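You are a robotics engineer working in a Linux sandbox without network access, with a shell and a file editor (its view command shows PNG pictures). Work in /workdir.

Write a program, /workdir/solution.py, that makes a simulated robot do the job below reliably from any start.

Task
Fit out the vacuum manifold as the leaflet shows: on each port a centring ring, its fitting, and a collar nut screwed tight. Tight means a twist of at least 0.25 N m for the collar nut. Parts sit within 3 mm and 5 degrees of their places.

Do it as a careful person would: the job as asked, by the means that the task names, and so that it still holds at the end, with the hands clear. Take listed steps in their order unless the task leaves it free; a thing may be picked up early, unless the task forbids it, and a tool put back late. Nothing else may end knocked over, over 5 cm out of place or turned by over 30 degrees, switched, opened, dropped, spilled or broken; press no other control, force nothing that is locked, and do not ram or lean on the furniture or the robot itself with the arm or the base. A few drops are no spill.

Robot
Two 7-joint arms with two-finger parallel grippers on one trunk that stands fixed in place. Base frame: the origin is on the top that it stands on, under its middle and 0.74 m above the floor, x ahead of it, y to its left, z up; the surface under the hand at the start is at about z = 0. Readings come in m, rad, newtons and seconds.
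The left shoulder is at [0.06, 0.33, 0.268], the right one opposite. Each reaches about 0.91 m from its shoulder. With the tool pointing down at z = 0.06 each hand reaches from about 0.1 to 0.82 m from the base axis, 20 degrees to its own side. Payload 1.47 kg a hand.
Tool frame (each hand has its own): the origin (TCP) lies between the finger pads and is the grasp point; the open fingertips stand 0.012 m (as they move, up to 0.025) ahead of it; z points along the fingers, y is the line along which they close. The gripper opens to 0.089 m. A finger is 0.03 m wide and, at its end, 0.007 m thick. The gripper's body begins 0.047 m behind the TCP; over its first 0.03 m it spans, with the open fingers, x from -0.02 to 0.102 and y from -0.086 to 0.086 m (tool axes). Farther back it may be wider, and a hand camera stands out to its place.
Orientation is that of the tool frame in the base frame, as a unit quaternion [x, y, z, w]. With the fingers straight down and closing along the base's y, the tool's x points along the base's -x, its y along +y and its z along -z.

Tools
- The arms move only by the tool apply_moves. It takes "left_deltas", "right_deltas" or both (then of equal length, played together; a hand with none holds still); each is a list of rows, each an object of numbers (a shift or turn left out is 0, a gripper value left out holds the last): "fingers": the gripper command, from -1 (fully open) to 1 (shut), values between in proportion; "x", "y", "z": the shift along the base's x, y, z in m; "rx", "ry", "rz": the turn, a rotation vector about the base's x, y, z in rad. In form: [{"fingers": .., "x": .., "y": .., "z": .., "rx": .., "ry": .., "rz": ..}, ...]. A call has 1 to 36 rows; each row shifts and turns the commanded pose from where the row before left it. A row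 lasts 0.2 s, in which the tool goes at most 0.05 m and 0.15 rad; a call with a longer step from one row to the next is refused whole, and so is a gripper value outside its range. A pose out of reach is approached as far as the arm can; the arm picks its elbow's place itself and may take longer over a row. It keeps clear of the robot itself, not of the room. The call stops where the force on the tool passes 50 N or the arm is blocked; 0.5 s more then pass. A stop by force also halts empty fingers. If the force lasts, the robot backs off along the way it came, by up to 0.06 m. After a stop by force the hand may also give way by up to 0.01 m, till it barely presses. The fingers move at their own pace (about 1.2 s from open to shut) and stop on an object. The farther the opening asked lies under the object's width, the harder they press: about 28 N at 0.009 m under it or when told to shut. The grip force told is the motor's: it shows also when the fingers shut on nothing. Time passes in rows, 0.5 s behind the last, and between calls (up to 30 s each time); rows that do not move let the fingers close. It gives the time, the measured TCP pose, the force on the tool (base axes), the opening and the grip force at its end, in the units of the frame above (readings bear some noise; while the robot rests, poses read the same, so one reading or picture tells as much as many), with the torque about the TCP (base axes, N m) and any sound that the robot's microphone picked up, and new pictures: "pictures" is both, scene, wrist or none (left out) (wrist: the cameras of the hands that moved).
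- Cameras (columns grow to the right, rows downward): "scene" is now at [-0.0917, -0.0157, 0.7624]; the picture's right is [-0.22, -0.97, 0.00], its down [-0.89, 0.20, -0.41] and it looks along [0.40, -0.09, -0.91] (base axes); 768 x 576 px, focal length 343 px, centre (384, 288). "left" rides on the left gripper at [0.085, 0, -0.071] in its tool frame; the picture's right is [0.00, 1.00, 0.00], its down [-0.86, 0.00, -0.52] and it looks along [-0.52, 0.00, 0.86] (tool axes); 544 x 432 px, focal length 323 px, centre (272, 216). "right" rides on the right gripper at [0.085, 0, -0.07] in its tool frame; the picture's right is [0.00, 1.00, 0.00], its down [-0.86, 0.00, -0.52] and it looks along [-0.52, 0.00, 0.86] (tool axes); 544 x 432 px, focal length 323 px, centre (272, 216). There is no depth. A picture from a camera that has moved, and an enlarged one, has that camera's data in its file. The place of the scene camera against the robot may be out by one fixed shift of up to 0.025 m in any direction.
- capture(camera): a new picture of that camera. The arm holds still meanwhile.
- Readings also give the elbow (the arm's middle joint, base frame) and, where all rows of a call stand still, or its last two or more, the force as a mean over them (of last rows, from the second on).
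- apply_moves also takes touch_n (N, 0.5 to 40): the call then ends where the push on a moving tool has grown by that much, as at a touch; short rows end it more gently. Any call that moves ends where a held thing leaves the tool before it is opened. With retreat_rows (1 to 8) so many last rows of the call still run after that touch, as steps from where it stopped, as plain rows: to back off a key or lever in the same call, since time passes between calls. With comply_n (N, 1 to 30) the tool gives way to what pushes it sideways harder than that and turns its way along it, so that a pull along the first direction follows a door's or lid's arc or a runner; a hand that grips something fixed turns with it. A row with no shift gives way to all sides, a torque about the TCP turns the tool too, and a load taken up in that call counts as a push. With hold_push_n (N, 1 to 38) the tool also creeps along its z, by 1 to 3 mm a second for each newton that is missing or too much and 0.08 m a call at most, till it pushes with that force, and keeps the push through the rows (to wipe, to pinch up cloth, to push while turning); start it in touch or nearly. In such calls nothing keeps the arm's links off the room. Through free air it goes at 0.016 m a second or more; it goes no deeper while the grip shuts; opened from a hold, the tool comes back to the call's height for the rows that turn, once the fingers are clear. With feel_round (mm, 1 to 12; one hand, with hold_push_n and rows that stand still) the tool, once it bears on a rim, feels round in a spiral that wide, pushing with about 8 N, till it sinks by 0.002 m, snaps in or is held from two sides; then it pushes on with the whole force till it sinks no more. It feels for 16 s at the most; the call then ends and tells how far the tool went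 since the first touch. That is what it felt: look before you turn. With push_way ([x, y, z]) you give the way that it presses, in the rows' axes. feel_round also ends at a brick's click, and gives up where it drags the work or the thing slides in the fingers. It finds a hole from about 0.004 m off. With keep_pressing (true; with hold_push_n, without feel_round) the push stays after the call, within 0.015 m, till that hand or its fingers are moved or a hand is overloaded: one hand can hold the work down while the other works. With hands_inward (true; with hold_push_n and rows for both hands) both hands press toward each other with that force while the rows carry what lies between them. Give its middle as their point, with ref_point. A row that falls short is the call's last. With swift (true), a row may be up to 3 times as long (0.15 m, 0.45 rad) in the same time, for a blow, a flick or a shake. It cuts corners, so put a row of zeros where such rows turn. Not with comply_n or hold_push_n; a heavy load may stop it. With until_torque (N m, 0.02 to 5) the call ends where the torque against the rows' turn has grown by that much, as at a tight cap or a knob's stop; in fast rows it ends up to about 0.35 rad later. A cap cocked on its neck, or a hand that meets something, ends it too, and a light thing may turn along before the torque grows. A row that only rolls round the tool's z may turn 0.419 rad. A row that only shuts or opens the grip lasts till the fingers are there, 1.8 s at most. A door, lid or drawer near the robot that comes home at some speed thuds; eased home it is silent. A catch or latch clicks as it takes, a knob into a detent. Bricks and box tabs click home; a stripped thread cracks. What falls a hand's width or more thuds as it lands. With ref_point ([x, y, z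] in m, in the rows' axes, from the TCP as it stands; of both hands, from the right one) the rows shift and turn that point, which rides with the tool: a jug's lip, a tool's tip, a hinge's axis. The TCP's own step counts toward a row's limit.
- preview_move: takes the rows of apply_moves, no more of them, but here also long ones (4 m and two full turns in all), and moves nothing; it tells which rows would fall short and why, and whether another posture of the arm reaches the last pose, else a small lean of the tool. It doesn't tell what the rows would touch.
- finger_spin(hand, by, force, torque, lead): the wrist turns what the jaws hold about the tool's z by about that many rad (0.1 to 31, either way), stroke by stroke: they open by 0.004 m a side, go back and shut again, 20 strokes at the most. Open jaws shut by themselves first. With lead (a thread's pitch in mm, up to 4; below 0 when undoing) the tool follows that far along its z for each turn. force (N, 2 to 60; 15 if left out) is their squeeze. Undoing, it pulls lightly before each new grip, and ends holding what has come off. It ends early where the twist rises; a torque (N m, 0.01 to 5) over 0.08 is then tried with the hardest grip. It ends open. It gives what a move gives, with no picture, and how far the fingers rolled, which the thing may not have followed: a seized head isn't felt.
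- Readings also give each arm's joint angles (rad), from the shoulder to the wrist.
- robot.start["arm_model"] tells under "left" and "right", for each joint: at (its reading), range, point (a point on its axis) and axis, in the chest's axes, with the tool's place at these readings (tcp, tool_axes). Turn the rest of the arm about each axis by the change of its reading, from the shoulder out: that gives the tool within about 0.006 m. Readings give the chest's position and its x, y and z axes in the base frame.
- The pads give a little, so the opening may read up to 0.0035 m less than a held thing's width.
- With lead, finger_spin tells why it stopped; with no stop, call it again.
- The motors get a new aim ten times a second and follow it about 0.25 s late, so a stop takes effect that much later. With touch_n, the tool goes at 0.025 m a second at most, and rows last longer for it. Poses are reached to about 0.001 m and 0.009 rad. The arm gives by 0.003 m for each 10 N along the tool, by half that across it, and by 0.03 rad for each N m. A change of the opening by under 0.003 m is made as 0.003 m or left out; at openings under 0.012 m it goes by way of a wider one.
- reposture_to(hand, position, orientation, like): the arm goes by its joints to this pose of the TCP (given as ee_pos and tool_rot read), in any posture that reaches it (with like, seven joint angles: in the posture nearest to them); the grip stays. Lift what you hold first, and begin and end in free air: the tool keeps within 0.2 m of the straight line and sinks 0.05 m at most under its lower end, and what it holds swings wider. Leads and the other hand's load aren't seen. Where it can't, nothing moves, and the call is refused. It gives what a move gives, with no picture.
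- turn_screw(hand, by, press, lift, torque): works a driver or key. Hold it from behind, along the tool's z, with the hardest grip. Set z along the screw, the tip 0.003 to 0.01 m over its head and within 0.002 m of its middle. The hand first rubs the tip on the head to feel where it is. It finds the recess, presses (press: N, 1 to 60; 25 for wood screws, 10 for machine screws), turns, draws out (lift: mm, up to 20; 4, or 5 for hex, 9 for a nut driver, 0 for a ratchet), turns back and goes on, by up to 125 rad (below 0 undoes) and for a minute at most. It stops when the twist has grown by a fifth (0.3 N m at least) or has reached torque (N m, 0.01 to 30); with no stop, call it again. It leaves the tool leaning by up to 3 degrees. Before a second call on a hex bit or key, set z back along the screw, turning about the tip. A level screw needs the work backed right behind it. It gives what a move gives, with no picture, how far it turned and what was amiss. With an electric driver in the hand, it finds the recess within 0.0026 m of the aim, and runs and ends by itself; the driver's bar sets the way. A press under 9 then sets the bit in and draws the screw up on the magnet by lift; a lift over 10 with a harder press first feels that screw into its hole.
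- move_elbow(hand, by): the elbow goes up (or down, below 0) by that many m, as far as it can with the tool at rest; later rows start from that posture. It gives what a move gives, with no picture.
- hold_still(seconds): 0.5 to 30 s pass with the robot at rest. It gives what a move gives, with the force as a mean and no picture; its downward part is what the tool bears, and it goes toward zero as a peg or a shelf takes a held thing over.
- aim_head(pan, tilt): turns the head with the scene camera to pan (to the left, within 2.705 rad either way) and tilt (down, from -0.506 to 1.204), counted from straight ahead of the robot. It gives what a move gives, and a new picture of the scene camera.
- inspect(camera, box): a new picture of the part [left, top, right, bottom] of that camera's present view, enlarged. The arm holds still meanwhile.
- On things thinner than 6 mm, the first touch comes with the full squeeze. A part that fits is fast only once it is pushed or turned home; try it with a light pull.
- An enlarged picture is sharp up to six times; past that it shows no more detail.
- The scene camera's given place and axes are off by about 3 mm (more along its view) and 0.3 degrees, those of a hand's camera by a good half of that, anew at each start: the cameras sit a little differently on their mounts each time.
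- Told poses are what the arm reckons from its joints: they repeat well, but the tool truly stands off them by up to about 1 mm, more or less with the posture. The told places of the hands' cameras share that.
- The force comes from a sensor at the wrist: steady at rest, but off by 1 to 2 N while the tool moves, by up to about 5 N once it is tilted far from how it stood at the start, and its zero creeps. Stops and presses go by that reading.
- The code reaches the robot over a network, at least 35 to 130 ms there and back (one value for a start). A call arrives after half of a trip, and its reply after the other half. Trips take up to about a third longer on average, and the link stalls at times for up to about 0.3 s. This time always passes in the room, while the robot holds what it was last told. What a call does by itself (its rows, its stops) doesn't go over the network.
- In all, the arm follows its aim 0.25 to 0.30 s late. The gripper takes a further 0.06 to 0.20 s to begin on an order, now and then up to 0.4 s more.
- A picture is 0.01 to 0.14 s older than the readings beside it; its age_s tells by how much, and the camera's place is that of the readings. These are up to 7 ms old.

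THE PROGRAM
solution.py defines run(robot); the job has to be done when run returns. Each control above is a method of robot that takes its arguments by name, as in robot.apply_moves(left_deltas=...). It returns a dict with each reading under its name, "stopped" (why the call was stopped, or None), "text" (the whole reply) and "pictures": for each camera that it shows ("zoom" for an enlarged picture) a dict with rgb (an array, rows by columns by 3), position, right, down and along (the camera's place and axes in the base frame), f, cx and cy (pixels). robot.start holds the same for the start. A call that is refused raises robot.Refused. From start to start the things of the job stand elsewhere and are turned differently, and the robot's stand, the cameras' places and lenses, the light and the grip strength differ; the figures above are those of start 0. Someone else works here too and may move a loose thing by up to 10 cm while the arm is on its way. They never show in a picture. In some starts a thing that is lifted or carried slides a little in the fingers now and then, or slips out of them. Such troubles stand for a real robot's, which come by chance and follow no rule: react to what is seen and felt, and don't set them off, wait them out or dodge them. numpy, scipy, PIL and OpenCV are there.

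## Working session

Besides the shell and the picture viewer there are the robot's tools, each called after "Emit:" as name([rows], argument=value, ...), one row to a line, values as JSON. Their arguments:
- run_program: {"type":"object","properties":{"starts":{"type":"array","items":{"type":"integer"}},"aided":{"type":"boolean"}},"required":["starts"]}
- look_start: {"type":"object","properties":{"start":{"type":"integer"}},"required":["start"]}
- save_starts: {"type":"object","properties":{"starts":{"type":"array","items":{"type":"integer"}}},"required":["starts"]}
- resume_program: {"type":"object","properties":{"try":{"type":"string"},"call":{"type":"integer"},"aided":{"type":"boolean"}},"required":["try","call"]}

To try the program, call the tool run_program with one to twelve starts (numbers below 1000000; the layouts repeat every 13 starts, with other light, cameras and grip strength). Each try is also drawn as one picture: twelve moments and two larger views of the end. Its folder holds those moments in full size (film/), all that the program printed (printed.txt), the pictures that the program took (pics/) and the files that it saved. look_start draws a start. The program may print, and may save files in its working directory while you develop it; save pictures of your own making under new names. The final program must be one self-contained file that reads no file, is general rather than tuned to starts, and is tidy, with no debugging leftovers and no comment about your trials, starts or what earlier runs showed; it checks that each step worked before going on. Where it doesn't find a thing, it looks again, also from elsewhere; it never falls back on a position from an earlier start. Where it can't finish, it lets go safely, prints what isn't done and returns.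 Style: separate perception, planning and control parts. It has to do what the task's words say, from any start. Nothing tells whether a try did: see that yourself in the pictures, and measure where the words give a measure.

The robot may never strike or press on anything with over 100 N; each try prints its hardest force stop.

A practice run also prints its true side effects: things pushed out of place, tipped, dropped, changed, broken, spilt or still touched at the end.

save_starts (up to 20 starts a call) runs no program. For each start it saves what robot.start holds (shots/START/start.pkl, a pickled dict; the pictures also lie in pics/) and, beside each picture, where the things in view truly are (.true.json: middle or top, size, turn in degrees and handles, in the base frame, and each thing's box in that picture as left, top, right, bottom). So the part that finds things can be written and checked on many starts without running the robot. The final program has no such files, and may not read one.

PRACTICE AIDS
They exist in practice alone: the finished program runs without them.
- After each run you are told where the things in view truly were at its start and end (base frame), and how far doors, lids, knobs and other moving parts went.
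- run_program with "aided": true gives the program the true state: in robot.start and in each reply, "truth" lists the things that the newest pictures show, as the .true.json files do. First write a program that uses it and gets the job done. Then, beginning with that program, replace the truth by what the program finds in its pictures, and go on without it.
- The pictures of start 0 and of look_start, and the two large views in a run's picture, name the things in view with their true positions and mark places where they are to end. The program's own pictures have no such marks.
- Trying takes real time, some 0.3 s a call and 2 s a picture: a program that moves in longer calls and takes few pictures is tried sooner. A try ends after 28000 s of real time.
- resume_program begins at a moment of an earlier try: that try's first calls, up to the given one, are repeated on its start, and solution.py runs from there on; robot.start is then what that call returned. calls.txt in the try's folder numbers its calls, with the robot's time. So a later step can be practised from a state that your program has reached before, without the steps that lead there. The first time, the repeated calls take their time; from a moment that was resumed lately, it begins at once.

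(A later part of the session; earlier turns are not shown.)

View /workdir/view/scenes0.png

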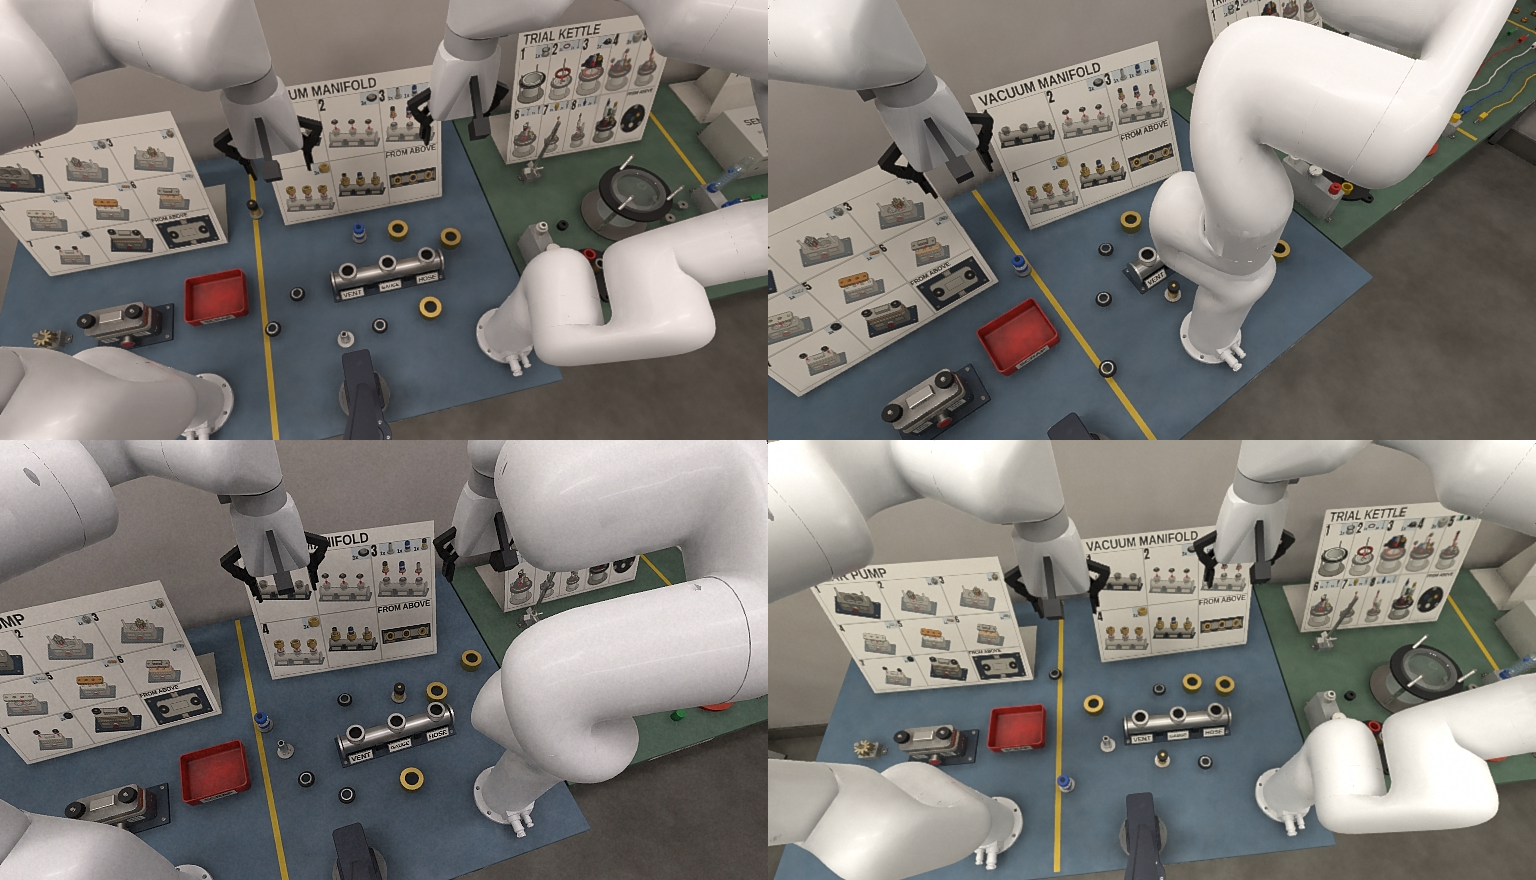

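View /workdir/view/scenes4.png

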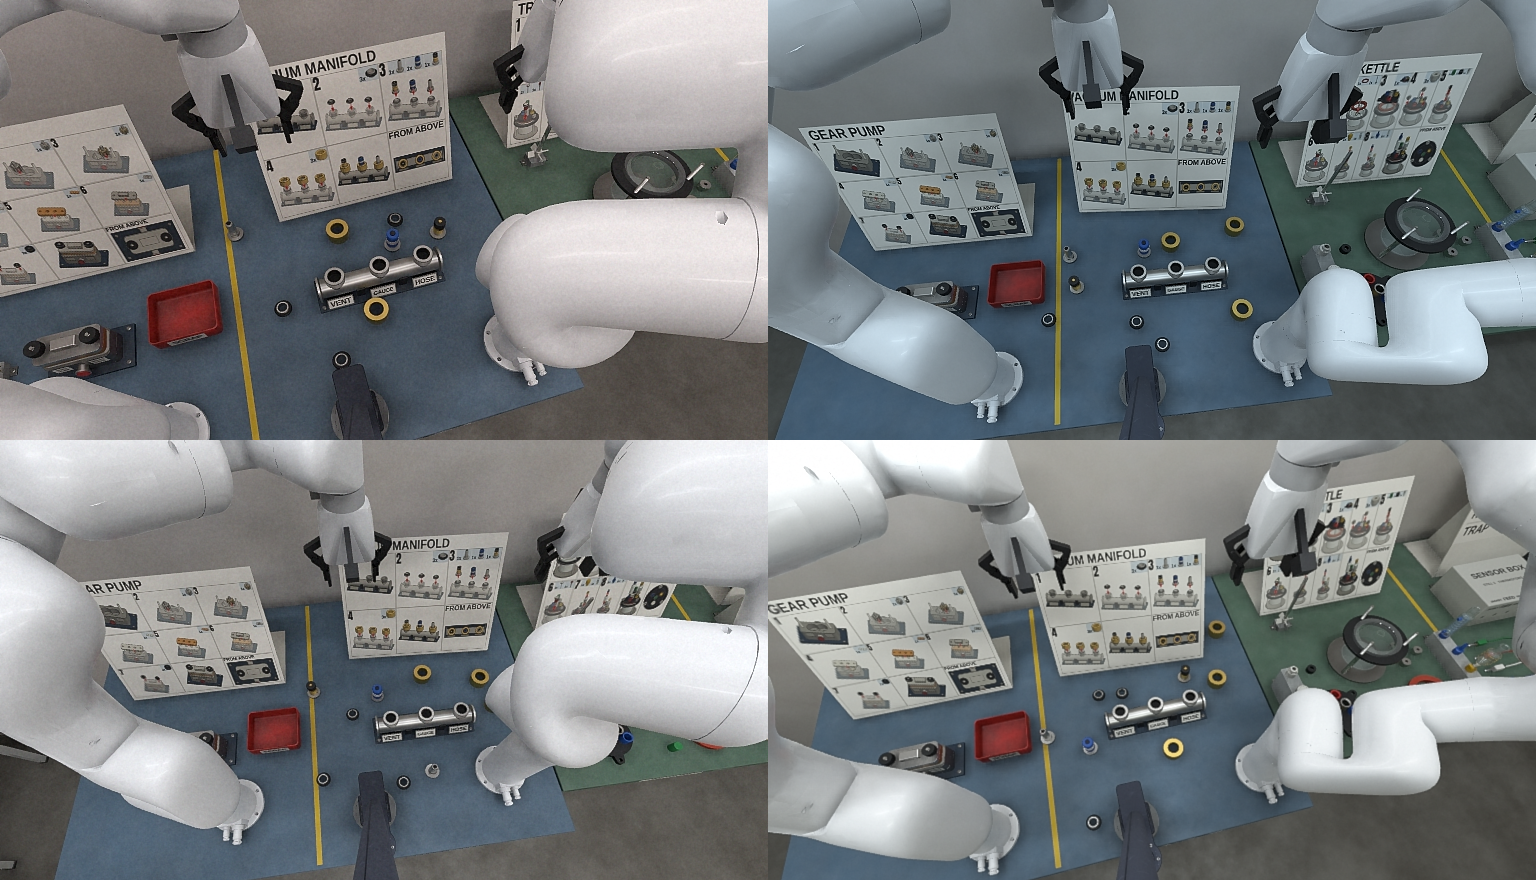

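View /workdir/view/scenes8.png

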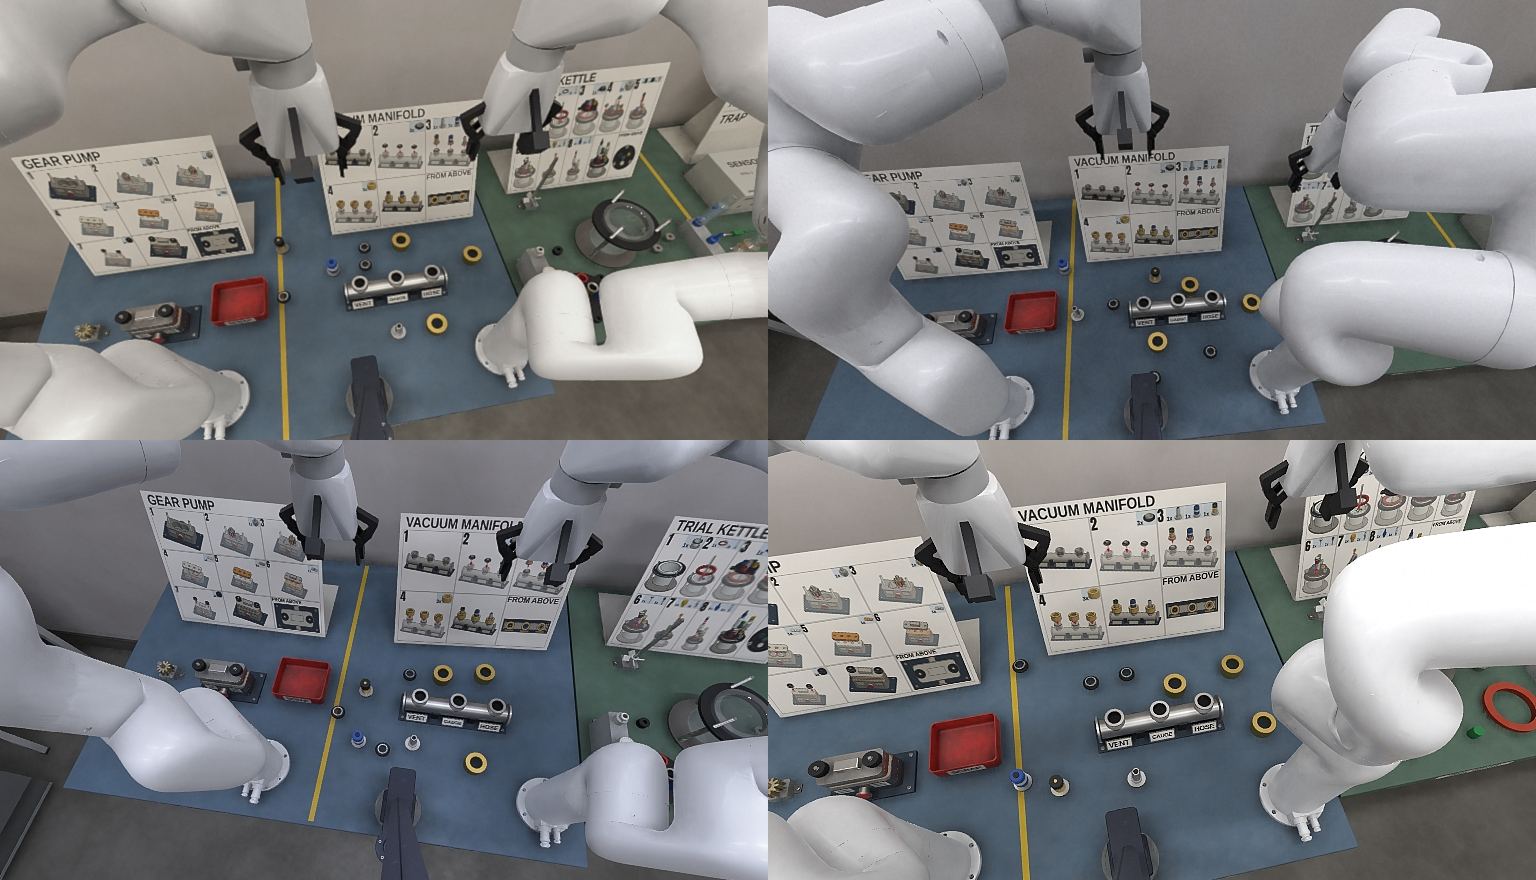

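Emit:
look_start(start=12)

```text
time_s: 0.0
left_ee_pos: [0.4625, -0.0144, 0.3676]
left_tool_rot: [0.0, 1.0, 0.0, 0.0]
left_ft_force: [0.0, 0.0, 0.0]
left_moment: [0.0, 0.0, 0.0]
left_opening: 0.0888
left_gripper_force: 0.1
left_joint angles: [0.553, 0.202, 0.182, 1.395, -0.037, 1.548, -2.409]
left_elbow: [0.148, 0.264, 0.545]
right_ee_pos: [0.0687, -0.7306, 0.3782]
right_tool_rot: [0.0, 1.0, -0.001, 0.0]
right_ft_force: [0.0, 0.0, 0.0]
right_moment: [0.0, 0.0, 0.0]
right_opening: 0.0888
right_gripper_force: 0.0
right_joint angles: [-1.517, -0.25, -0.028, 1.871, -0.005, 1.518, 1.599]
right_elbow: [0.058, -0.3081, 0.5651]
chest position: [0.0001, 0.0001, 0.268]
chest axes: [[1.0, 0.0004, 0.0], [-0.0004, 1.0, 0.0], [0.0, 0.0, 1.0]]
head pan, tilt: [-0.75, 1.061]
pictures: runs/002_start12/pics/000_scene.png, runs/002_start12/pics/000_right.png, runs/002_start12/pics/000_left.png
```

View /workdir/runs/002_start12/pics/000_scene.png

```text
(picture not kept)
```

View /workdir/runs/002_start12/pics/000_right.png

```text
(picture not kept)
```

```bash
cd /workdir; cat > solution.py <<'EOF'
import numpy as np, pickle
def run(robot):
    print([a for a in dir(robot) if not a.startswith('_')])
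    r=robot.apply_moves(left_deltas=[{"y":0.04}]*5, right_deltas=[{"y":-0.025}]*5,pictures="both")
    print(r['text'])
    print({k:v for k,v in r.items() if k not in('pictures','text')})
    for box in ([265,60,450,230],[365,65,445,145],[275,75,385,155],[275,145,390,225],[375,140,450,205],[320,225,460,320],[335,210,415,250],[325,305,395,355],[235,190,275,225]):
        r=robot.inspect(camera='scene',box=box)
        print(r['text'], {k:(v if k!='rgb' else v.shape) for k,v in r['pictures']['zoom'].items()})
EOF
```

```text
(no output)
```

Emit:
run_program(starts=[0], aided=true)

```text
start 0: the program ran to its end; ended at 2 s after 10 calls; force stops 0; side effects: none; picture: runs/003_start0/film.png
truly, at the start (base frame, m): centring ring middle [0.143, -0.063, 0.007], turned -12.0 degrees; vent plug middle [0.516, 0.184, 0.024], turned 163.0 degrees; centring ring middle [0.189, 0.172, 0.007], turned 82.0 degrees; vacuum sensor middle [0.384, -0.065, 0.026], turned -140.0 degrees; centring ring middle [0.261, 0.108, 0.007], turned 3.0 degrees; hose nozzle middle [0.129, 0.017, 0.024], turned -1.0 degrees; collar nut middle [0.322, -0.283, 0.013], turned -104.0 degrees; collar nut middle [0.155, -0.183, 0.013], turned 109.0 degrees; collar nut middle [0.374, -0.162, 0.013], turned 107.0 degrees; leaflet middle [0.558, -0.095, 0.133], turned -90.0 degrees; stirrer gland middle [0.262, -0.469, 0.077], turned -90.0 degrees; stem thermometer middle [0.2, -0.469, 0.049], turned -90.0 degrees; scrap tray middle [0.29, 0.287, 0.018], turned -90.0 degrees; paddle stirrer middle [0.475, -0.565, 0.09], turned -90.0 degrees; hand nut middle [0.26, 0.426, 0.084], turned -90.0 degrees; gland cap middle [0.3, -0.58, 0.007], turned -90.0 degrees
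truly, at the end (base frame, m): centring ring middle [0.143, -0.063, 0.007], turned -12.0 degrees; vent plug middle [0.516, 0.184, 0.024], turned 163.0 degrees; centring ring middle [0.189, 0.172, 0.007], turned 82.0 degrees; vacuum sensor middle [0.384, -0.065, 0.026], turned -140.0 degrees; centring ring middle [0.261, 0.108, 0.007], turned 3.0 degrees; hose nozzle middle [0.129, 0.017, 0.024], turned -1.0 degrees; collar nut middle [0.322, -0.283, 0.013], turned -104.0 degrees; collar nut middle [0.155, -0.183, 0.013], turned 109.0 degrees; collar nut middle [0.374, -0.162, 0.013], turned 107.0 degrees; stirrer gland middle [0.262, -0.469, 0.077], turned -90.0 degrees; hand nut middle [0.26, 0.426, 0.084], turned -90.0 degrees; scrap tray middle [0.29, 0.287, 0.018], turned -90.0 degrees; stem thermometer middle [0.2, -0.469, 0.049], turned -90.0 degrees; paddle stirrer middle [0.475, -0.565, 0.09], turned -90.0 degrees; pump cover middle [0.26, 0.472, 0.077], turned -90.0 degrees; leaflet middle [0.539, 0.472, 0.133], turned -90.0 degrees
72.5, 'age_s': 0.089, 'rgb': (576, 768, 3)}
7.20 times; it has an f, cx and cy of its own {'position': array([-0.0917, -0.0157,  0.7624]), 'right': array([-0.2231, -0.9748,  0.    ]), 'down': array([-0.8887,  0.2034, -0.4109]), 'along': array([ 0.4006, -0.0917, -0.9117]), 'f': 2470.3, 'cx': 232.8, 'cy': 1605.6, 'age_s': 0.092, 'rgb': (576, 768, 3)}
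6.98 times; it has an f, cx and cy of its own {'position': array([-0.0917, -0.0157,  0.7624]), 'right': array([-0.2231, -0.9748,  0.    ]), 'down': array([-0.8887,  0.2034, -0.4109]), 'along': array([ 0.4006, -0.0917, -0.9117]), 'f': 2395.4, 'cx': 761.0, 'cy': 1495.9, 'age_s': 0.095, 'rgb': (576, 768, 3)}
6.68 times; it has an f, cx and cy of its own {'position': array([-0.0917, -0.0157,  0.7624]), 'right': array([-0.2231, -0.9748,  0.    ]), 'down': array([-0.8887,  0.2034, -0.4109]), 'along': array([ 0.4006, -0.0917, -0.9117]), 'f': 2291.3, 'cx': 727.9, 'cy': 975.9, 'age_s': 0.075, 'rgb': (576, 768, 3)}
8.86 times; it has an f, cx and cy of its own {'position': array([-0.0917, -0.0157,  0.7624]), 'right': array([-0.2231, -0.9748,  0.    ]), 'down': array([-0.8887,  0.2034, -0.4109]), 'along': array([ 0.4006, -0.0917, -0.9117]), 'f': 3040.3, 'cx': 131.4, 'cy': 1311.5, 'age_s': 0.089, 'rgb': (576, 768, 3)}
5.49 times; it has an f, cx and cy of its own {'position': array([-0.0917, -0.0157,  0.7624]), 'right': array([-0.2231, -0.9748,  0.    ]), 'down': array([-0.8887,  0.2034, -0.4109]), 'along': array([ 0.4006, -0.0917, -0.9117]), 'f': 1882.1, 'cx': 351.1, 'cy': 373.0, 'age_s': 0.088, 'rgb': (576, 768, 3)}
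9.60 times; it has an f, cx and cy of its own {'position': array([-0.0917, -0.0157,  0.7624]), 'right': array([-0.2231, -0.9748,  0.    ]), 'down': array([-0.8887,  0.2034, -0.4109]), 'along': array([ 0.4006, -0.0917, -0.9117]), 'f': 3293.7, 'cx': 470.4, 'cy': 844.8, 'age_s': 0.082, 'rgb': (576, 768, 3)}
10.97 times; it has an f, cx and cy of its own {'position': array([-0.0917, -0.0157,  0.7624]), 'right': array([-0.2231, -0.9748,  0.    ]), 'down': array([-0.8887,  0.2034, -0.4109]), 'along': array([ 0.4006, -0.0917, -0.9117]), 'f': 3764.2, 'cx': 647.3, 'cy': -172.8, 'age_s': 0.082, 'rgb': (576, 768, 3)}
16.00 times; it has an f, cx and cy of its own {'position': array([-0.0917, -0.0157,  0.7624]), 'right': array([-0.2231, -0.9748,  0.    ]), 'down': array([-0.8887,  0.2034, -0.4109]), 'along': array([ 0.4006, -0.0917, -0.9117]), 'f': 5489.5, 'cx': 2448.0, 'cy': 1576.0, 'age_s': 0.085, 'rgb': (576, 768, 3)}
```

```bash
cd /workdir; ls -R runs/003_start0; head -c 3500 runs/003_start0/printed.txt; cat runs/003_start0/calls.txt; cat > mont.py <<'EOF'
import sys,numpy as np
from PIL import Image, ImageDraw
out=sys.argv[1]; cols=int(sys.argv[2]); fs=sys.argv[3:]
sc=1
if fs[0].startswith('s='): sc=float(fs[0][2:]); fs=fs[1:]
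ims=[Image.open(f).convert('RGB') for f in fs]
ims=[i.resize((int(i.width*sc),int(i.height*sc)),Image.LANCZOS) for i in ims]
w=max(i.width for i in ims);h=max(i.height for i in ims)
rows=(len(ims)+cols-1)//cols
M=Image.new('RGB',(w*cols,h*rows))
for k,i in enumerate(ims):
    ImageDraw.Draw(i).text((2,2),fs[k][-34:],fill=(255,255,0))
    M.paste(i,((k%cols)*w,(k//cols)*h))
M.save(out)
EOF
python3 mont.py view/a.png 2 $(ls runs/003_start0/pics/*zoom*.png | head -4); python3 mont.py view/b.png 2 $(ls runs/003_start0/pics/*zoom*.png | tail -5)
```

```text
runs/003_start0:
calls.txt
film
film.png
pics
printed.txt
solution.py

runs/003_start0/film:
00_0s.png
01_0s.png
02_0s.png
03_2s.png
04_2s.png
05_2s.png
06_2s.png
07_2s.png
08_2s.png
09_2s.png
10_2s.png
11_2s.png

runs/003_start0/pics:
000_left.json
000_left.png
000_right.json
000_right.png
000_scene.json
000_scene.png
001_left.json
001_left.png
001_right.json
001_right.png
001_scene.json
001_scene.png
002_zoom.json
002_zoom.png
003_zoom.json
003_zoom.png
004_zoom.json
004_zoom.png
005_zoom.json
005_zoom.png
006_zoom.json
006_zoom.png
007_zoom.json
007_zoom.png
008_zoom.json
008_zoom.png
009_zoom.json
009_zoom.png
010_zoom.json
010_zoom.png
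['Refused', 'start']
time_s: 1.6
left_ee_pos: [0.3863, 0.26, 0.2797]
left_tool_rot: [0.001, 1.0, -0.003, 0.001]
left_ft_force: [-0.1, -0.1, 0.0]
left_moment: [0.01, -0.01, 0.0]
left_opening: 0.0889
left_gripper_force: 0.0
left_joint angles: [0.45, -0.508, -0.199, 2.358, -0.094, 1.281, -2.84]
left_elbow: [-0.0229, 0.3819, 0.549]
right_ee_pos: [0.387, -0.3801, 0.2919]
right_tool_rot: [0.0, 1.0, 0.001, 0.001]
right_ft_force: [0.3, -0.3, 0.1]
right_moment: [0.04, 0.04, -0.01]
right_opening: 0.0889
right_gripper_force: 0.0
right_joint angles: [1.115, -0.946, -0.848, 2.279, -0.653, 1.595, -2.632]
right_elbow: [-0.0, -0.542, 0.468]
left joints allow a turn about the tool's z of: [1.396, -6.283]
right joints allow a turn about the tool's z of: [6.283, -1.047]
chest position: [0.0001, -0.0001, 0.268]
chest axes: [[1.0, 0.0, 0.0], [0.0, 1.0, 0.0], [0.0, 0.0, 1.0]]
head pan, tilt: [-0.225, 1.147]
{'stopped': None, 'time_s': 1.6, 'left_ee_pos': [0.3863, 0.26, 0.2797], 'left_tool_rot': [0.001, 1.0, -0.003, 0.001], 'left_ft_force': [-0.1, -0.1, 0.0], 'left_moment': [0.01, -0.01, 0.0], 'left_opening': 0.0889, 'left_gripper_force': 0.0, 'left_joint angles': [0.45, -0.508, -0.199, 2.358, -0.094, 1.281, -2.84], 'left_elbow': [-0.0229, 0.3819, 0.549], 'right_ee_pos': [0.387, -0.3801, 0.2919], 'right_tool_rot': [0.0, 1.0, 0.001, 0.001], 'right_ft_force': [0.3, -0.3, 0.1], 'right_moment': [0.04, 0.04, -0.01], 'right_opening': 0.0889, 'right_gripper_force': 0.0, 'right_joint angles': [1.115, -0.946, -0.848, 2.279, -0.653, 1.595, -2.632], 'right_elbow': [-0.0, -0.542, 0.468], "left joints allow a turn about the tool's z of": [1.396, -6.283], "right joints allow a turn about the tool's z of": [6.283, -1.047], 'chest position': [0.0001, -0.0001, 0.268], 'chest axes': [[1.0, 0.0, 0.0], [0.0, 1.0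, 0.0], [0.0, 0.0, 1.0]], 'head pan, tilt': [-0.225, 1.147], 'truth': [{'name': 'centring ring', 'centre': [0.143, -0.063, 0.007], 'size': [0.036, 0.036, 0.014], 'yaw': -12.0, 'tilt': 0, 'foot_top_z': [0.0, 0.014]}, {'name': 'vent plug', 'centre': [0.516, 0.184, 0.024], 'size': [0.036, 0.036, 0.047], 'yaw': 163.0, 'tilt': 0, 'foot_top_z': [0.0, 0.047]}, {'name': 'centring ring', 'centre': [0.189, 0.172, 0.007], 'size': [0.036, 0.036, 0.014], 'yaw': 82.0, 'tilt': 0, 'foot_top_z': [0.0, 0.014]}, {'name': 'vacuum sensor', 'centre': [0.384, -0.065, 0.026], 'size': [0.036, 0.036, 0.052], 'yaw': -140.0, 'tilt': 0, 'foot_top_z': [0.0, 0.052]}, {'name': 'centring ring', 'centre': [0.261, 0.108, 0.007], 'size': [0.036, 0.036, 0.014], 'yaw': 3.0, 'tilt': 0, 'foot_top_z': [0.0, 0.014]}, {'name': 'hose nozzle', 'centre': [0.129, 0.017, 0.024], 'size': [0.036, 0.036, 0.048], 'yaw': -1.0, 'tilt': 0, 'foot_top_z': [0.0, 0.048]}, {'name': 'collar nut', 'centre': [0.322, -0.283, 0.013], 'size': [0.05, 0.05, 0.026], 'yaw': -104.0, 'tilt': 0, 'foot_top_z': [0.0, 0.026]}, {'name': 'collar nut', 'centre': [0.155, -0.183, 0.013], 'size': [0.05, 0.05, 0.026], 'yaw': 109.0, 'tilt': 0, 'foot_top_z': [0.0, 0.026]}, {'name': 'collar nut', 'centre': [0.374, -0.162, 0.013], 'size': [0.05, 0.05, 0.026], 'yaw': 107.0, 'tilt': 0, 'foot_top_z': [0.0, 0.026]}, {'name': 'stirrer gland', 'centre': [0.262, -0.469, 0.077], 'size': [0.026, 0.026, 0.046], 'yaw': -90.0, 'tilt': 0, 'foot_top_z': [0.054, 0.1]}, {'name': 'hand nut', 'centre': [0.26, 0.426, 0.084], 'size': [0.03, 0.03, 0.017], 'yaw': -90.0, 'tilt': 0, 'foot_top_z': [0.075, 0.092]}, {'name': 'scrap tray', 'centre': [0.29, 0.287, 0.018], 'size': [0.131 1.6 s apply_moves
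2 1.7 s inspect
3 1.8 s inspect
4 1.9 s inspect
5 1.9 s inspect
6 2.0 s inspect
7 2.1 s inspect
8 2.2 s inspect
9 2.3 s inspect
10 2.3 s inspect
```

View /workdir/view/a.png

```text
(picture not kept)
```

View /workdir/view/b.png

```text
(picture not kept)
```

View /workdir/runs/003_start0/film.png

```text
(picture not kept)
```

```bash
cd /workdir; ls . runs view; cat solution.py; python3 -c "import torch" ; python3 -c "import sklearn"; python3 -c "import matplotlib; print('mpl')"; which gcc g++
```

```text
.:
mont.py
pics
runs
shots
solution.py
start0
view

runs:
002_start12
003_start0

view:
a.png
b.png
scenes0.png
scenes12.png
scenes4.png
scenes8.png
import numpy as np, pickle
def run(robot):
    print([a for a in dir(robot) if not a.startswith('_')])
    r=robot.apply_moves(left_deltas=[{"y":0.04}]*5, right_deltas=[{"y":-0.025}]*5,pictures="both")
    print(r['text'])
    print({k:v for k,v in r.items() if k not in('pictures','text')})
    for box in ([265,60,450,230],[365,65,445,145],[275,75,385,155],[275,145,390,225],[375,140,450,205],[320,225,460,320],[335,210,415,250],[325,305,395,355],[235,190,275,225]):
        r=robot.inspect(camera='scene',box=box)
        print(r['text'], {k:(v if k!='rgb' else v.shape) for k,v in r['pictures']['zoom'].items()})Traceback (most recent call last):
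  File "<string>", line 1, in <module>
    import torch
ModuleNotFoundError: No module named 'torch'
Traceback (most recent call last):
  File "<string>", line 1, in <module>
    import sklearn
ModuleNotFoundError: No module named 'sklearn'
Traceback (most recent call last):
  File "<string>", line 1, in <module>
    import matplotlib; print('mpl')
    ^^^^^^^^^^^^^^^^^
ModuleNotFoundError: No module named 'matplotlib'
which: no gcc in (/usr/local/sbin:/usr/local/bin:/usr/sbin:/usr/bin:/sbin:/bin)
which: no g++ in (/usr/local/sbin:/usr/local/bin:/usr/sbin:/usr/bin:/sbin:/bin)
```

```bash
cd /workdir; df -h . | tail -1; mkdir -p dev; cat > dev/base.py <<'EOF'
import numpy as np, pickle
from scipy.spatial.transform import Rotation as Rot
DOWN=np.diag([-1.,1,-1])
def ori(yaw,pitch=0.):
    return Rot.from_euler('z',yaw).as_matrix()@DOWN@Rot.from_euler('y',pitch).as_matrix()
class B:
    def __init__(s,robot):
        s.r=robot; s.last=robot.start; s.log=[]
    def call(s,name,**k):
        r=getattr(s.r,name)(**k)
        if 'left_ee_pos' in r: s.last=r
        if r.get('pictures'):
            for c,p in r['pictures'].items():
                s.log.append(dict(cam=k.get('camera',c),kind=c,pic=p,state={a:b for a,b in s.last.items() if a not in('pictures','text')}))
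        if r.get('stopped'): print('  STOP',name,r['stopped'])
        return r
    def pos(s,h): return np.array(s.last[h+'_ee_pos'])
    def R(s,h): return Rot.from_quat(s.last[h+'_tool_rot']).as_matrix()
    def st(s,h,tag=''):
        l=s.last
        print(tag,l['time_s'],l[h+'_ee_pos'],l[h+'_tool_rot'],'F',l[h+'_ft_force'],'M',l[h+'_moment'],'op',l[h+'_opening'],l[h+'_gripper_force'],'q',l[h+'_joint angles'])
    def go(s,h,p=None,R=None,f=None,step=0.04,**k):
        d=np.zeros(3) if p is None else np.array(p)-s.pos(h)
        w=np.zeros(3) if R is None else Rot.from_matrix(R@s.R(h).T).as_rotvec()
        n=int(max(1,np.ceil(np.linalg.norm(d)/step),np.ceil(np.linalg.norm(w)/0.14)))
        row=dict(zip(('x','y','z','rx','ry','rz'),map(float,np.r_[d,w]/n)))
        if f is not None: row['fingers']=f
        return s.call('apply_moves',**{h+'_deltas':[row]*n},**k)
    def grip(s,h,f): return s.call('apply_moves',**{h+'_deltas':[{'fingers':f}]})
    def cap(s,c): return s.call('capture',camera=c)['pictures'][c]
    def zoom(s,c,pic,P,rad):
        d=np.array(P)-pic['position']; z=d@pic['along']
        u=pic['cx']+pic['f']*(d@pic['right'])/z; v=pic['cy']+pic['f']*(d@pic['down'])/z; r=pic['f']*rad/z
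        H,W=pic['rgb'].shape[:2]
        box=[int(max(0,u-r*1.26)),int(max(0,v-r)),int(min(W,u+r*1.26)),int(min(H,v+r))]
        return s.call('inspect',camera=c,box=box)['pictures']['zoom']
    def save(s): pickle.dump(s.log,open('log.pkl','wb'))
EOF
cat dev/base.py > solution.py; cat >> solution.py <<'EOF'
def run(robot):
    b=B(robot); h='right'
    try:
        b.go('left',[0.3,0.3,0.33])
        M=np.array([0.255,-0.118,0.0])
        for yaw,off,z in ((0,0,0.25),(0,0,0.16),(-1.0,0,0.2),(-2.1,0,0.2),(-3.14,0,0.25),(-3.14,0,0.15)):
            b.go(h,M+[0,0,z],ori(yaw)); b.st(h,'at')
            p=b.cap(h); b.zoom(h,p,M+[0,0,0.075],0.04)
        print(b.last['text'])
        b.cap('scene')
        # look at the pole
        b.go(h,[0.25,-0.1,0.25],ori(-3.4,-0.6)); b.st(h); b.cap(h)
        b.go(h,[0.25,-0.1,0.3],ori(-3.4,-1.0)); b.st(h); b.cap(h)
        b.go('left',[0.2,0.2,0.3],ori(0,0)); b.st('left')
        b.go('left',[0.2,0.2,0.3],ori(-0.7,0)); b.st('left')
        b.go('left',[0.25,0.2,0.3],ori(-1.2,-1.0)); b.st('left'); b.cap('left')
        b.go(h,[0.35,-0.1,0.3],ori(-3.14,0)); b.st(h); b.cap('left')
        b.go(h,[0.35,-0.1,0.3],ori(-1.57,0)); b.st(h); b.cap('left')
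        r=robot.preview_move(right_deltas=[{'x':-0.3,'y':0.0,'z':-0.1},{'z':-0.17},{'y':0.1}]); print(r)
        r=robot.preview_move(right_deltas=[{'z':-0.1}]); print(r)
        r=robot.preview_move(right_deltas=[{'rz':4.0},{'x':0.6}]); print(r)
    finally: b.save()
EOF
```

```text
/dev/vda        252G  1.4G   80G   2% /
```

Emit:
run_program(starts=[0], aided=true)

```text
start 0: the program ran to its end; ended at 31 s after 35 calls; force stops 0; side effects: none; picture: runs/004_start0/film.png
truly, at the start (base frame, m): centring ring middle [0.143, -0.063, 0.007], turned -12.0 degrees; vent plug middle [0.516, 0.184, 0.024], turned 163.0 degrees; centring ring middle [0.189, 0.172, 0.007], turned 82.0 degrees; vacuum sensor middle [0.384, -0.065, 0.026], turned -140.0 degrees; centring ring middle [0.261, 0.108, 0.007], turned 3.0 degrees; hose nozzle middle [0.129, 0.017, 0.024], turned -1.0 degrees; collar nut middle [0.322, -0.283, 0.013], turned -104.0 degrees; collar nut middle [0.155, -0.183, 0.013], turned 109.0 degrees; collar nut middle [0.374, -0.162, 0.013], turned 107.0 degrees; leaflet middle [0.558, -0.095, 0.133], turned -90.0 degrees; stirrer gland middle [0.262, -0.469, 0.077], turned -90.0 degrees; stem thermometer middle [0.2, -0.469, 0.049], turned -90.0 degrees; scrap tray middle [0.29, 0.287, 0.018], turned -90.0 degrees; paddle stirrer middle [0.475, -0.565, 0.09], turned -90.0 degrees; hand nut middle [0.26, 0.426, 0.084], turned -90.0 degrees; gland cap middle [0.3, -0.58, 0.007], turned -90.0 degrees
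truly, at the end (base frame, m): centring ring middle [0.143, -0.063, 0.007], turned -12.0 degrees; vent plug middle [0.516, 0.184, 0.024], turned 163.0 degrees; centring ring middle [0.189, 0.172, 0.007], turned 82.0 degrees; vacuum sensor middle [0.384, -0.065, 0.026], turned -140.0 degrees; centring ring middle [0.261, 0.108, 0.007], turned 3.0 degrees; hose nozzle middle [0.129, 0.017, 0.024], turned -1.0 degrees; collar nut middle [0.322, -0.283, 0.013], turned -104.0 degrees; collar nut middle [0.155, -0.183, 0.013], turned 109.0 degrees; collar nut middle [0.374, -0.162, 0.013], turned 107.0 degrees; leaflet middle [0.558, -0.095, 0.133], turned -90.0 degrees; scrap tray middle [0.29, 0.287, 0.018], turned -90.0 degrees; hand nut middle [0.26, 0.426, 0.084], turned -90.0 degrees; pump cover middle [0.26, 0.472, 0.077], turned -90.0 degrees; bearing plate middle [0.26, 0.472, 0.061], turned -90.0 degrees; wear plate middle [0.26, 0.472, 0.052], turned -90.0 degrees; hand nut middle [0.26, 0.518, 0.084], turned -90.0 degrees
 reaches the last pose from here)', 'right hand would fall short': 'row 1, 2 (row 1: joint 1, 7 at its end (1 is at the shoulder); short by 0.001 m and 0.576 rad; no clear posture reaches the last pose from here)', 'truth': [{'name': 'centring ring', 'centre': [0.143, -0.063, 0.007], 'size': [0.036, 0.036, 0.014], 'yaw': -12.0, 'tilt': 0, 'foot_top_z': [0.0, 0.014]}, {'name': 'vent plug', 'centre': [0.516, 0.184, 0.024], 'size': [0.036, 0.036, 0.047], 'yaw': 163.0, 'tilt': 0, 'foot_top_z': [0.0, 0.047]}, {'name': 'centring ring', 'centre': [0.189, 0.172, 0.007], 'size': [0.036, 0.036, 0.014], 'yaw': 82.0, 'tilt': 0, 'foot_top_z': [0.0, 0.014]}, {'name': 'vacuum sensor', 'centre': [0.384, -0.065, 0.026], 'size': [0.036, 0.036, 0.052], 'yaw': -140.0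, 'tilt': 0, 'foot_top_z': [0.0, 0.052]}, {'name': 'centring ring', 'centre': [0.261, 0.108, 0.007], 'size': [0.036, 0.036, 0.014], 'yaw': 3.0, 'tilt': 0, 'foot_top_z': [0.0, 0.014]}, {'name': 'hose nozzle', 'centre': [0.129, 0.017, 0.024], 'size': [0.036, 0.036, 0.048], 'yaw': -1.0, 'tilt': 0, 'foot_top_z': [0.0, 0.048]}, {'name': 'collar nut', 'centre': [0.322, -0.283, 0.013], 'size': [0.05, 0.05, 0.026], 'yaw': -104.0, 'tilt': 0, 'foot_top_z': [0.0, 0.026]}, {'name': 'collar nut', 'centre': [0.155, -0.183, 0.013], 'size': [0.05, 0.05, 0.026], 'yaw': 109.0, 'tilt': 0, 'foot_top_z': [0.0, 0.026]}, {'name': 'collar nut', 'centre': [0.374, -0.162, 0.013], 'size': [0.05, 0.05, 0.026], 'yaw': 107.0, 'tilt': 0, 'foot_top_z': [0.0, 0.026]}, {'name': 'leaflet', 'centre': [0.558, -0.095, 0.133], 'size': [0.42, 0.193, 0.265], 'yaw': -90.0, 'tilt': 0, 'foot_top_z': [0.0, 0.265]}, {'name': 'scrap tray', 'centre': [0.29, 0.287, 0.018], 'size': [0.13, 0.11, 0.035], 'yaw': -90.0, 'tilt': 0, 'foot_top_z': [0.0, 0.035]}, {'name': 'hand nut', 'centre': [0.26, 0.426, 0.084], 'size': [0.03, 0.03, 0.017], 'yaw': -90.0, 'tilt': 0, 'foot_top_z': [0.075, 0.092]}, {'name': 'pump cover', 'centre': [0.26, 0.472, 0.077], 'size': [0.114, 0.054, 0.021], 'yaw': -90.0, 'tilt': 0, 'foot_top_z': [0.066, 0.087]}, {'name': 'bearing plate', 'centre': [0.26, 0.472, 0.061], 'size': [0.114, 0.051, 0.01], 'yaw': -90.0, 'tilt': 0, 'foot_top_z': [0.056, 0.066]}, {'name': 'wear plate', 'centre': [0.26, 0.472, 0.052], 'size': [0.114, 0.048, 0.008], 'yaw': -90.0, 'tilt': 0, 'foot_top_z': [0.048, 0.056]}, {'name': 'hand nut', 'centre': [0.26, 0.518, 0.084], 'size': [0.03, 0.03, 0.017], 'yaw': -90.0, 'tilt': 0, 'foot_top_z': [0.075, 0.092]}], 'pictures': {}}
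```

```bash
cd /workdir; sed "s/'truth.*//" runs/004_start0/printed.txt | cut -c1-600; ls runs/004_start0/pics/*.png | tail -n +4 | head -12 | xargs python3 mont.py view/a.png 4 s=0.9;  ls runs/004_start0/pics/*.png | tail -n +16 | xargs python3 mont.py view/b.png 3 s=0.9
```

```text
at 5.2 [0.2556, -0.1187, 0.2506] [0.001, 1.0, 0.0, 0.0] F [0.1, -0.3, -0.2] M [0.05, 0.01, 0.0] op 0.0889 0.0 q [1.401, -0.744, -0.457, 2.538, -0.316, 1.307, -2.002]
at 6.7 [0.2548, -0.1175, 0.1599] [0.0, 1.0, 0.0, 0.0] F [0.4, -0.4, 0.6] M [0.07, 0.06, -0.01] op 0.0889 0.1 q [1.379, -0.642, -0.541, 2.74, -0.375, 1.004, -2.002]
at 9.0 [0.2553, -0.1185, 0.1998] [0.478, 0.878, 0.002, 0.001] F [0.3, -0.1, -0.1] M [0.01, 0.03, -0.01] op 0.0889 0.1 q [1.168, -0.653, -0.309, 2.67, -0.211, 1.107, -1.131]
at 12.2 [0.254, -0.1176, 0.1997] [0.868, 0.497, 0.001, -0.002] F [0.3, -0.2, 0.1] M [0.04, 0.05, 0.0] op 0.0889 0.2 q [0.93, -0.625, -0.094, 2.676, -0.058, 1.087, -0.159]
at 14.6 [0.2551, -0.1169, 0.2502] [1.0, 0.0, 0.0, -0.002] F [0.0, -0.2, 0.0] M [0.03, -0.01, -0.01] op 0.0889 0.2 q [0.7, -0.66, 0.105, 2.55, 0.07, 1.248, 0.759]
at 15.9 [0.2549, -0.1186, 0.1497] [1.0, 0.003, -0.003, 0.001] F [0.0, -0.5, 0.0] M [0.07, 0.01, 0.0] op 0.0889 0.0 q [0.693, -0.543, 0.134, 2.772, 0.091, 0.916, 0.747]
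time_s: 15.9
left_ee_pos: [0.3002, 0.2995, 0.3304]
left_tool_rot: [0.001, 1.0, -0.001, 0.001]
left_ft_force: [-0.2, 0.0, 0.3]
left_moment: [0.0, -0.04, 0.0]
left_opening: 0.0889
left_gripper_force: 0.1
left_joint angles: [0.466, -0.846, -0.209, 2.407, -0.154, 1.567, -2.815]
left_elbow: [-0.1011, 0.4229, 0.5009]
right_ee_pos: [0.2549, -0.1186, 0.1497]
right_tool_rot: [1.0, 0.003, -0.003, 0.001]
right_ft_force: [0.0, -0.5, 0.0]
right_moment: [0.07, 0.01, 0.0]
right_opening: 0.0889
right_gripper_force: 0.0
right_joint angles: [0.693, -0.543, 0.134, 2.772, 0.091, 0.916, 0.747]
right_elbow: [-0.0268, -0.3933, 0.546]
right joints allow a turn about the tool's z of: [3.142, -4.712]
chest position: [0.0001, -0.0001, 0.268]
chest axes: [[1.0, 0.0, 0.0], [0.0, 1.0, 0.0], [0.0, 0.0, 1.0]]
head pan, tilt: [-0.225, 1.147]
 17.9 [0.2505, -0.1, 0.2503] [0.948, -0.125, -0.291, -0.038] F [0.3, 0.0, 0.0] M [0.0, 0.07, 0.0] op 0.0889 0.0 q [0.648, -0.293, -0.096, 2.306, 0.396, 1.557, 0.73]
 19.2 [0.2495, -0.1, 0.3004] [0.87, -0.114, -0.475, -0.062] F [0.2, -0.1, -0.7] M [0.02, 0.14, -0.01] op 0.0889 0.0 q [0.604, -0.07, -0.209, 2.089, 0.574, 1.943, 0.639]
 20.7 [0.1993, 0.2002, 0.2996] [0.0, 1.0, 0.0, 0.003] F [0.0, 0.6, -0.2] M [-0.09, 0.01, 0.0] op 0.0889 0.1 q [0.559, -1.052, 0.11, 2.59, 0.093, 1.599, -2.527]
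 23.3 [0.2006, 0.1997, 0.3009] [0.34, 0.94, -0.001, -0.003] F [0.3, 0.1, 0.4] M [-0.01, 0.05, 0.0] op 0.0889 0.0 q [1.028, -1.049, -0.161, 2.578, -0.133, 1.609, -2.892]
 25.3 [0.238, 0.199, 0.3007] [0.473, 0.8, -0.208, 0.306] F [-0.3, 0.1, 0.5] M [0.05, 0.0, 0.03] op 0.0889 0.1 q [1.269, -2.021, -0.555, 2.955, -0.628, 1.419, -3.065]
 27.6 [0.3505, -0.0996, 0.3] [1.0, 0.001, 0.003, 0.0] F [0.6, -0.4, 0.1] M [0.06, 0.09, 0.0] op 0.0889 0.0 q [0.714, -0.37, -0.035, 2.203, -0.016, 1.306, 0.684]
 30.7 [0.3504, -0.1001, 0.3001] [0.706, 0.708, 0.001, -0.001] F [0.4, -0.4, 0.0] M [0.07, 0.05, 0.0] op 0.0889 0.0 q [0.925, -0.379, -0.215, 2.199, -0.082, 1.312, -0.827]
{'stopped': None, 'text': "right hand would fall short: row 3 (row 3: the arm would meet the robot's body; short by 0.07 m and 0.0 rad; no clear posture reaches the last pose from here)", 'right hand would fall short': "row 3 (row 3: the arm would meet the robot's body; short by 0.07 m and 0.0 rad; no clear posture reaches the last pose from here)", 
{'stopped': None, 'text': 'every row is in reach', 'every row is in reach': '', 
{'stopped': None, 'text': 'right hand would fall short: row 1, 2 (row 1: joint 1, 7 at its end (1 is at the shoulder); short by 0.001 m and 0.576 rad; no clear posture reaches the last pose from here)', 'right hand would fall short': 'row 1, 2 (row 1: joint 1, 7 at its end (1 is at the shoulder); short by 0.001 m and 0.576 rad; no clear posture reaches the last pose from here)', 
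```

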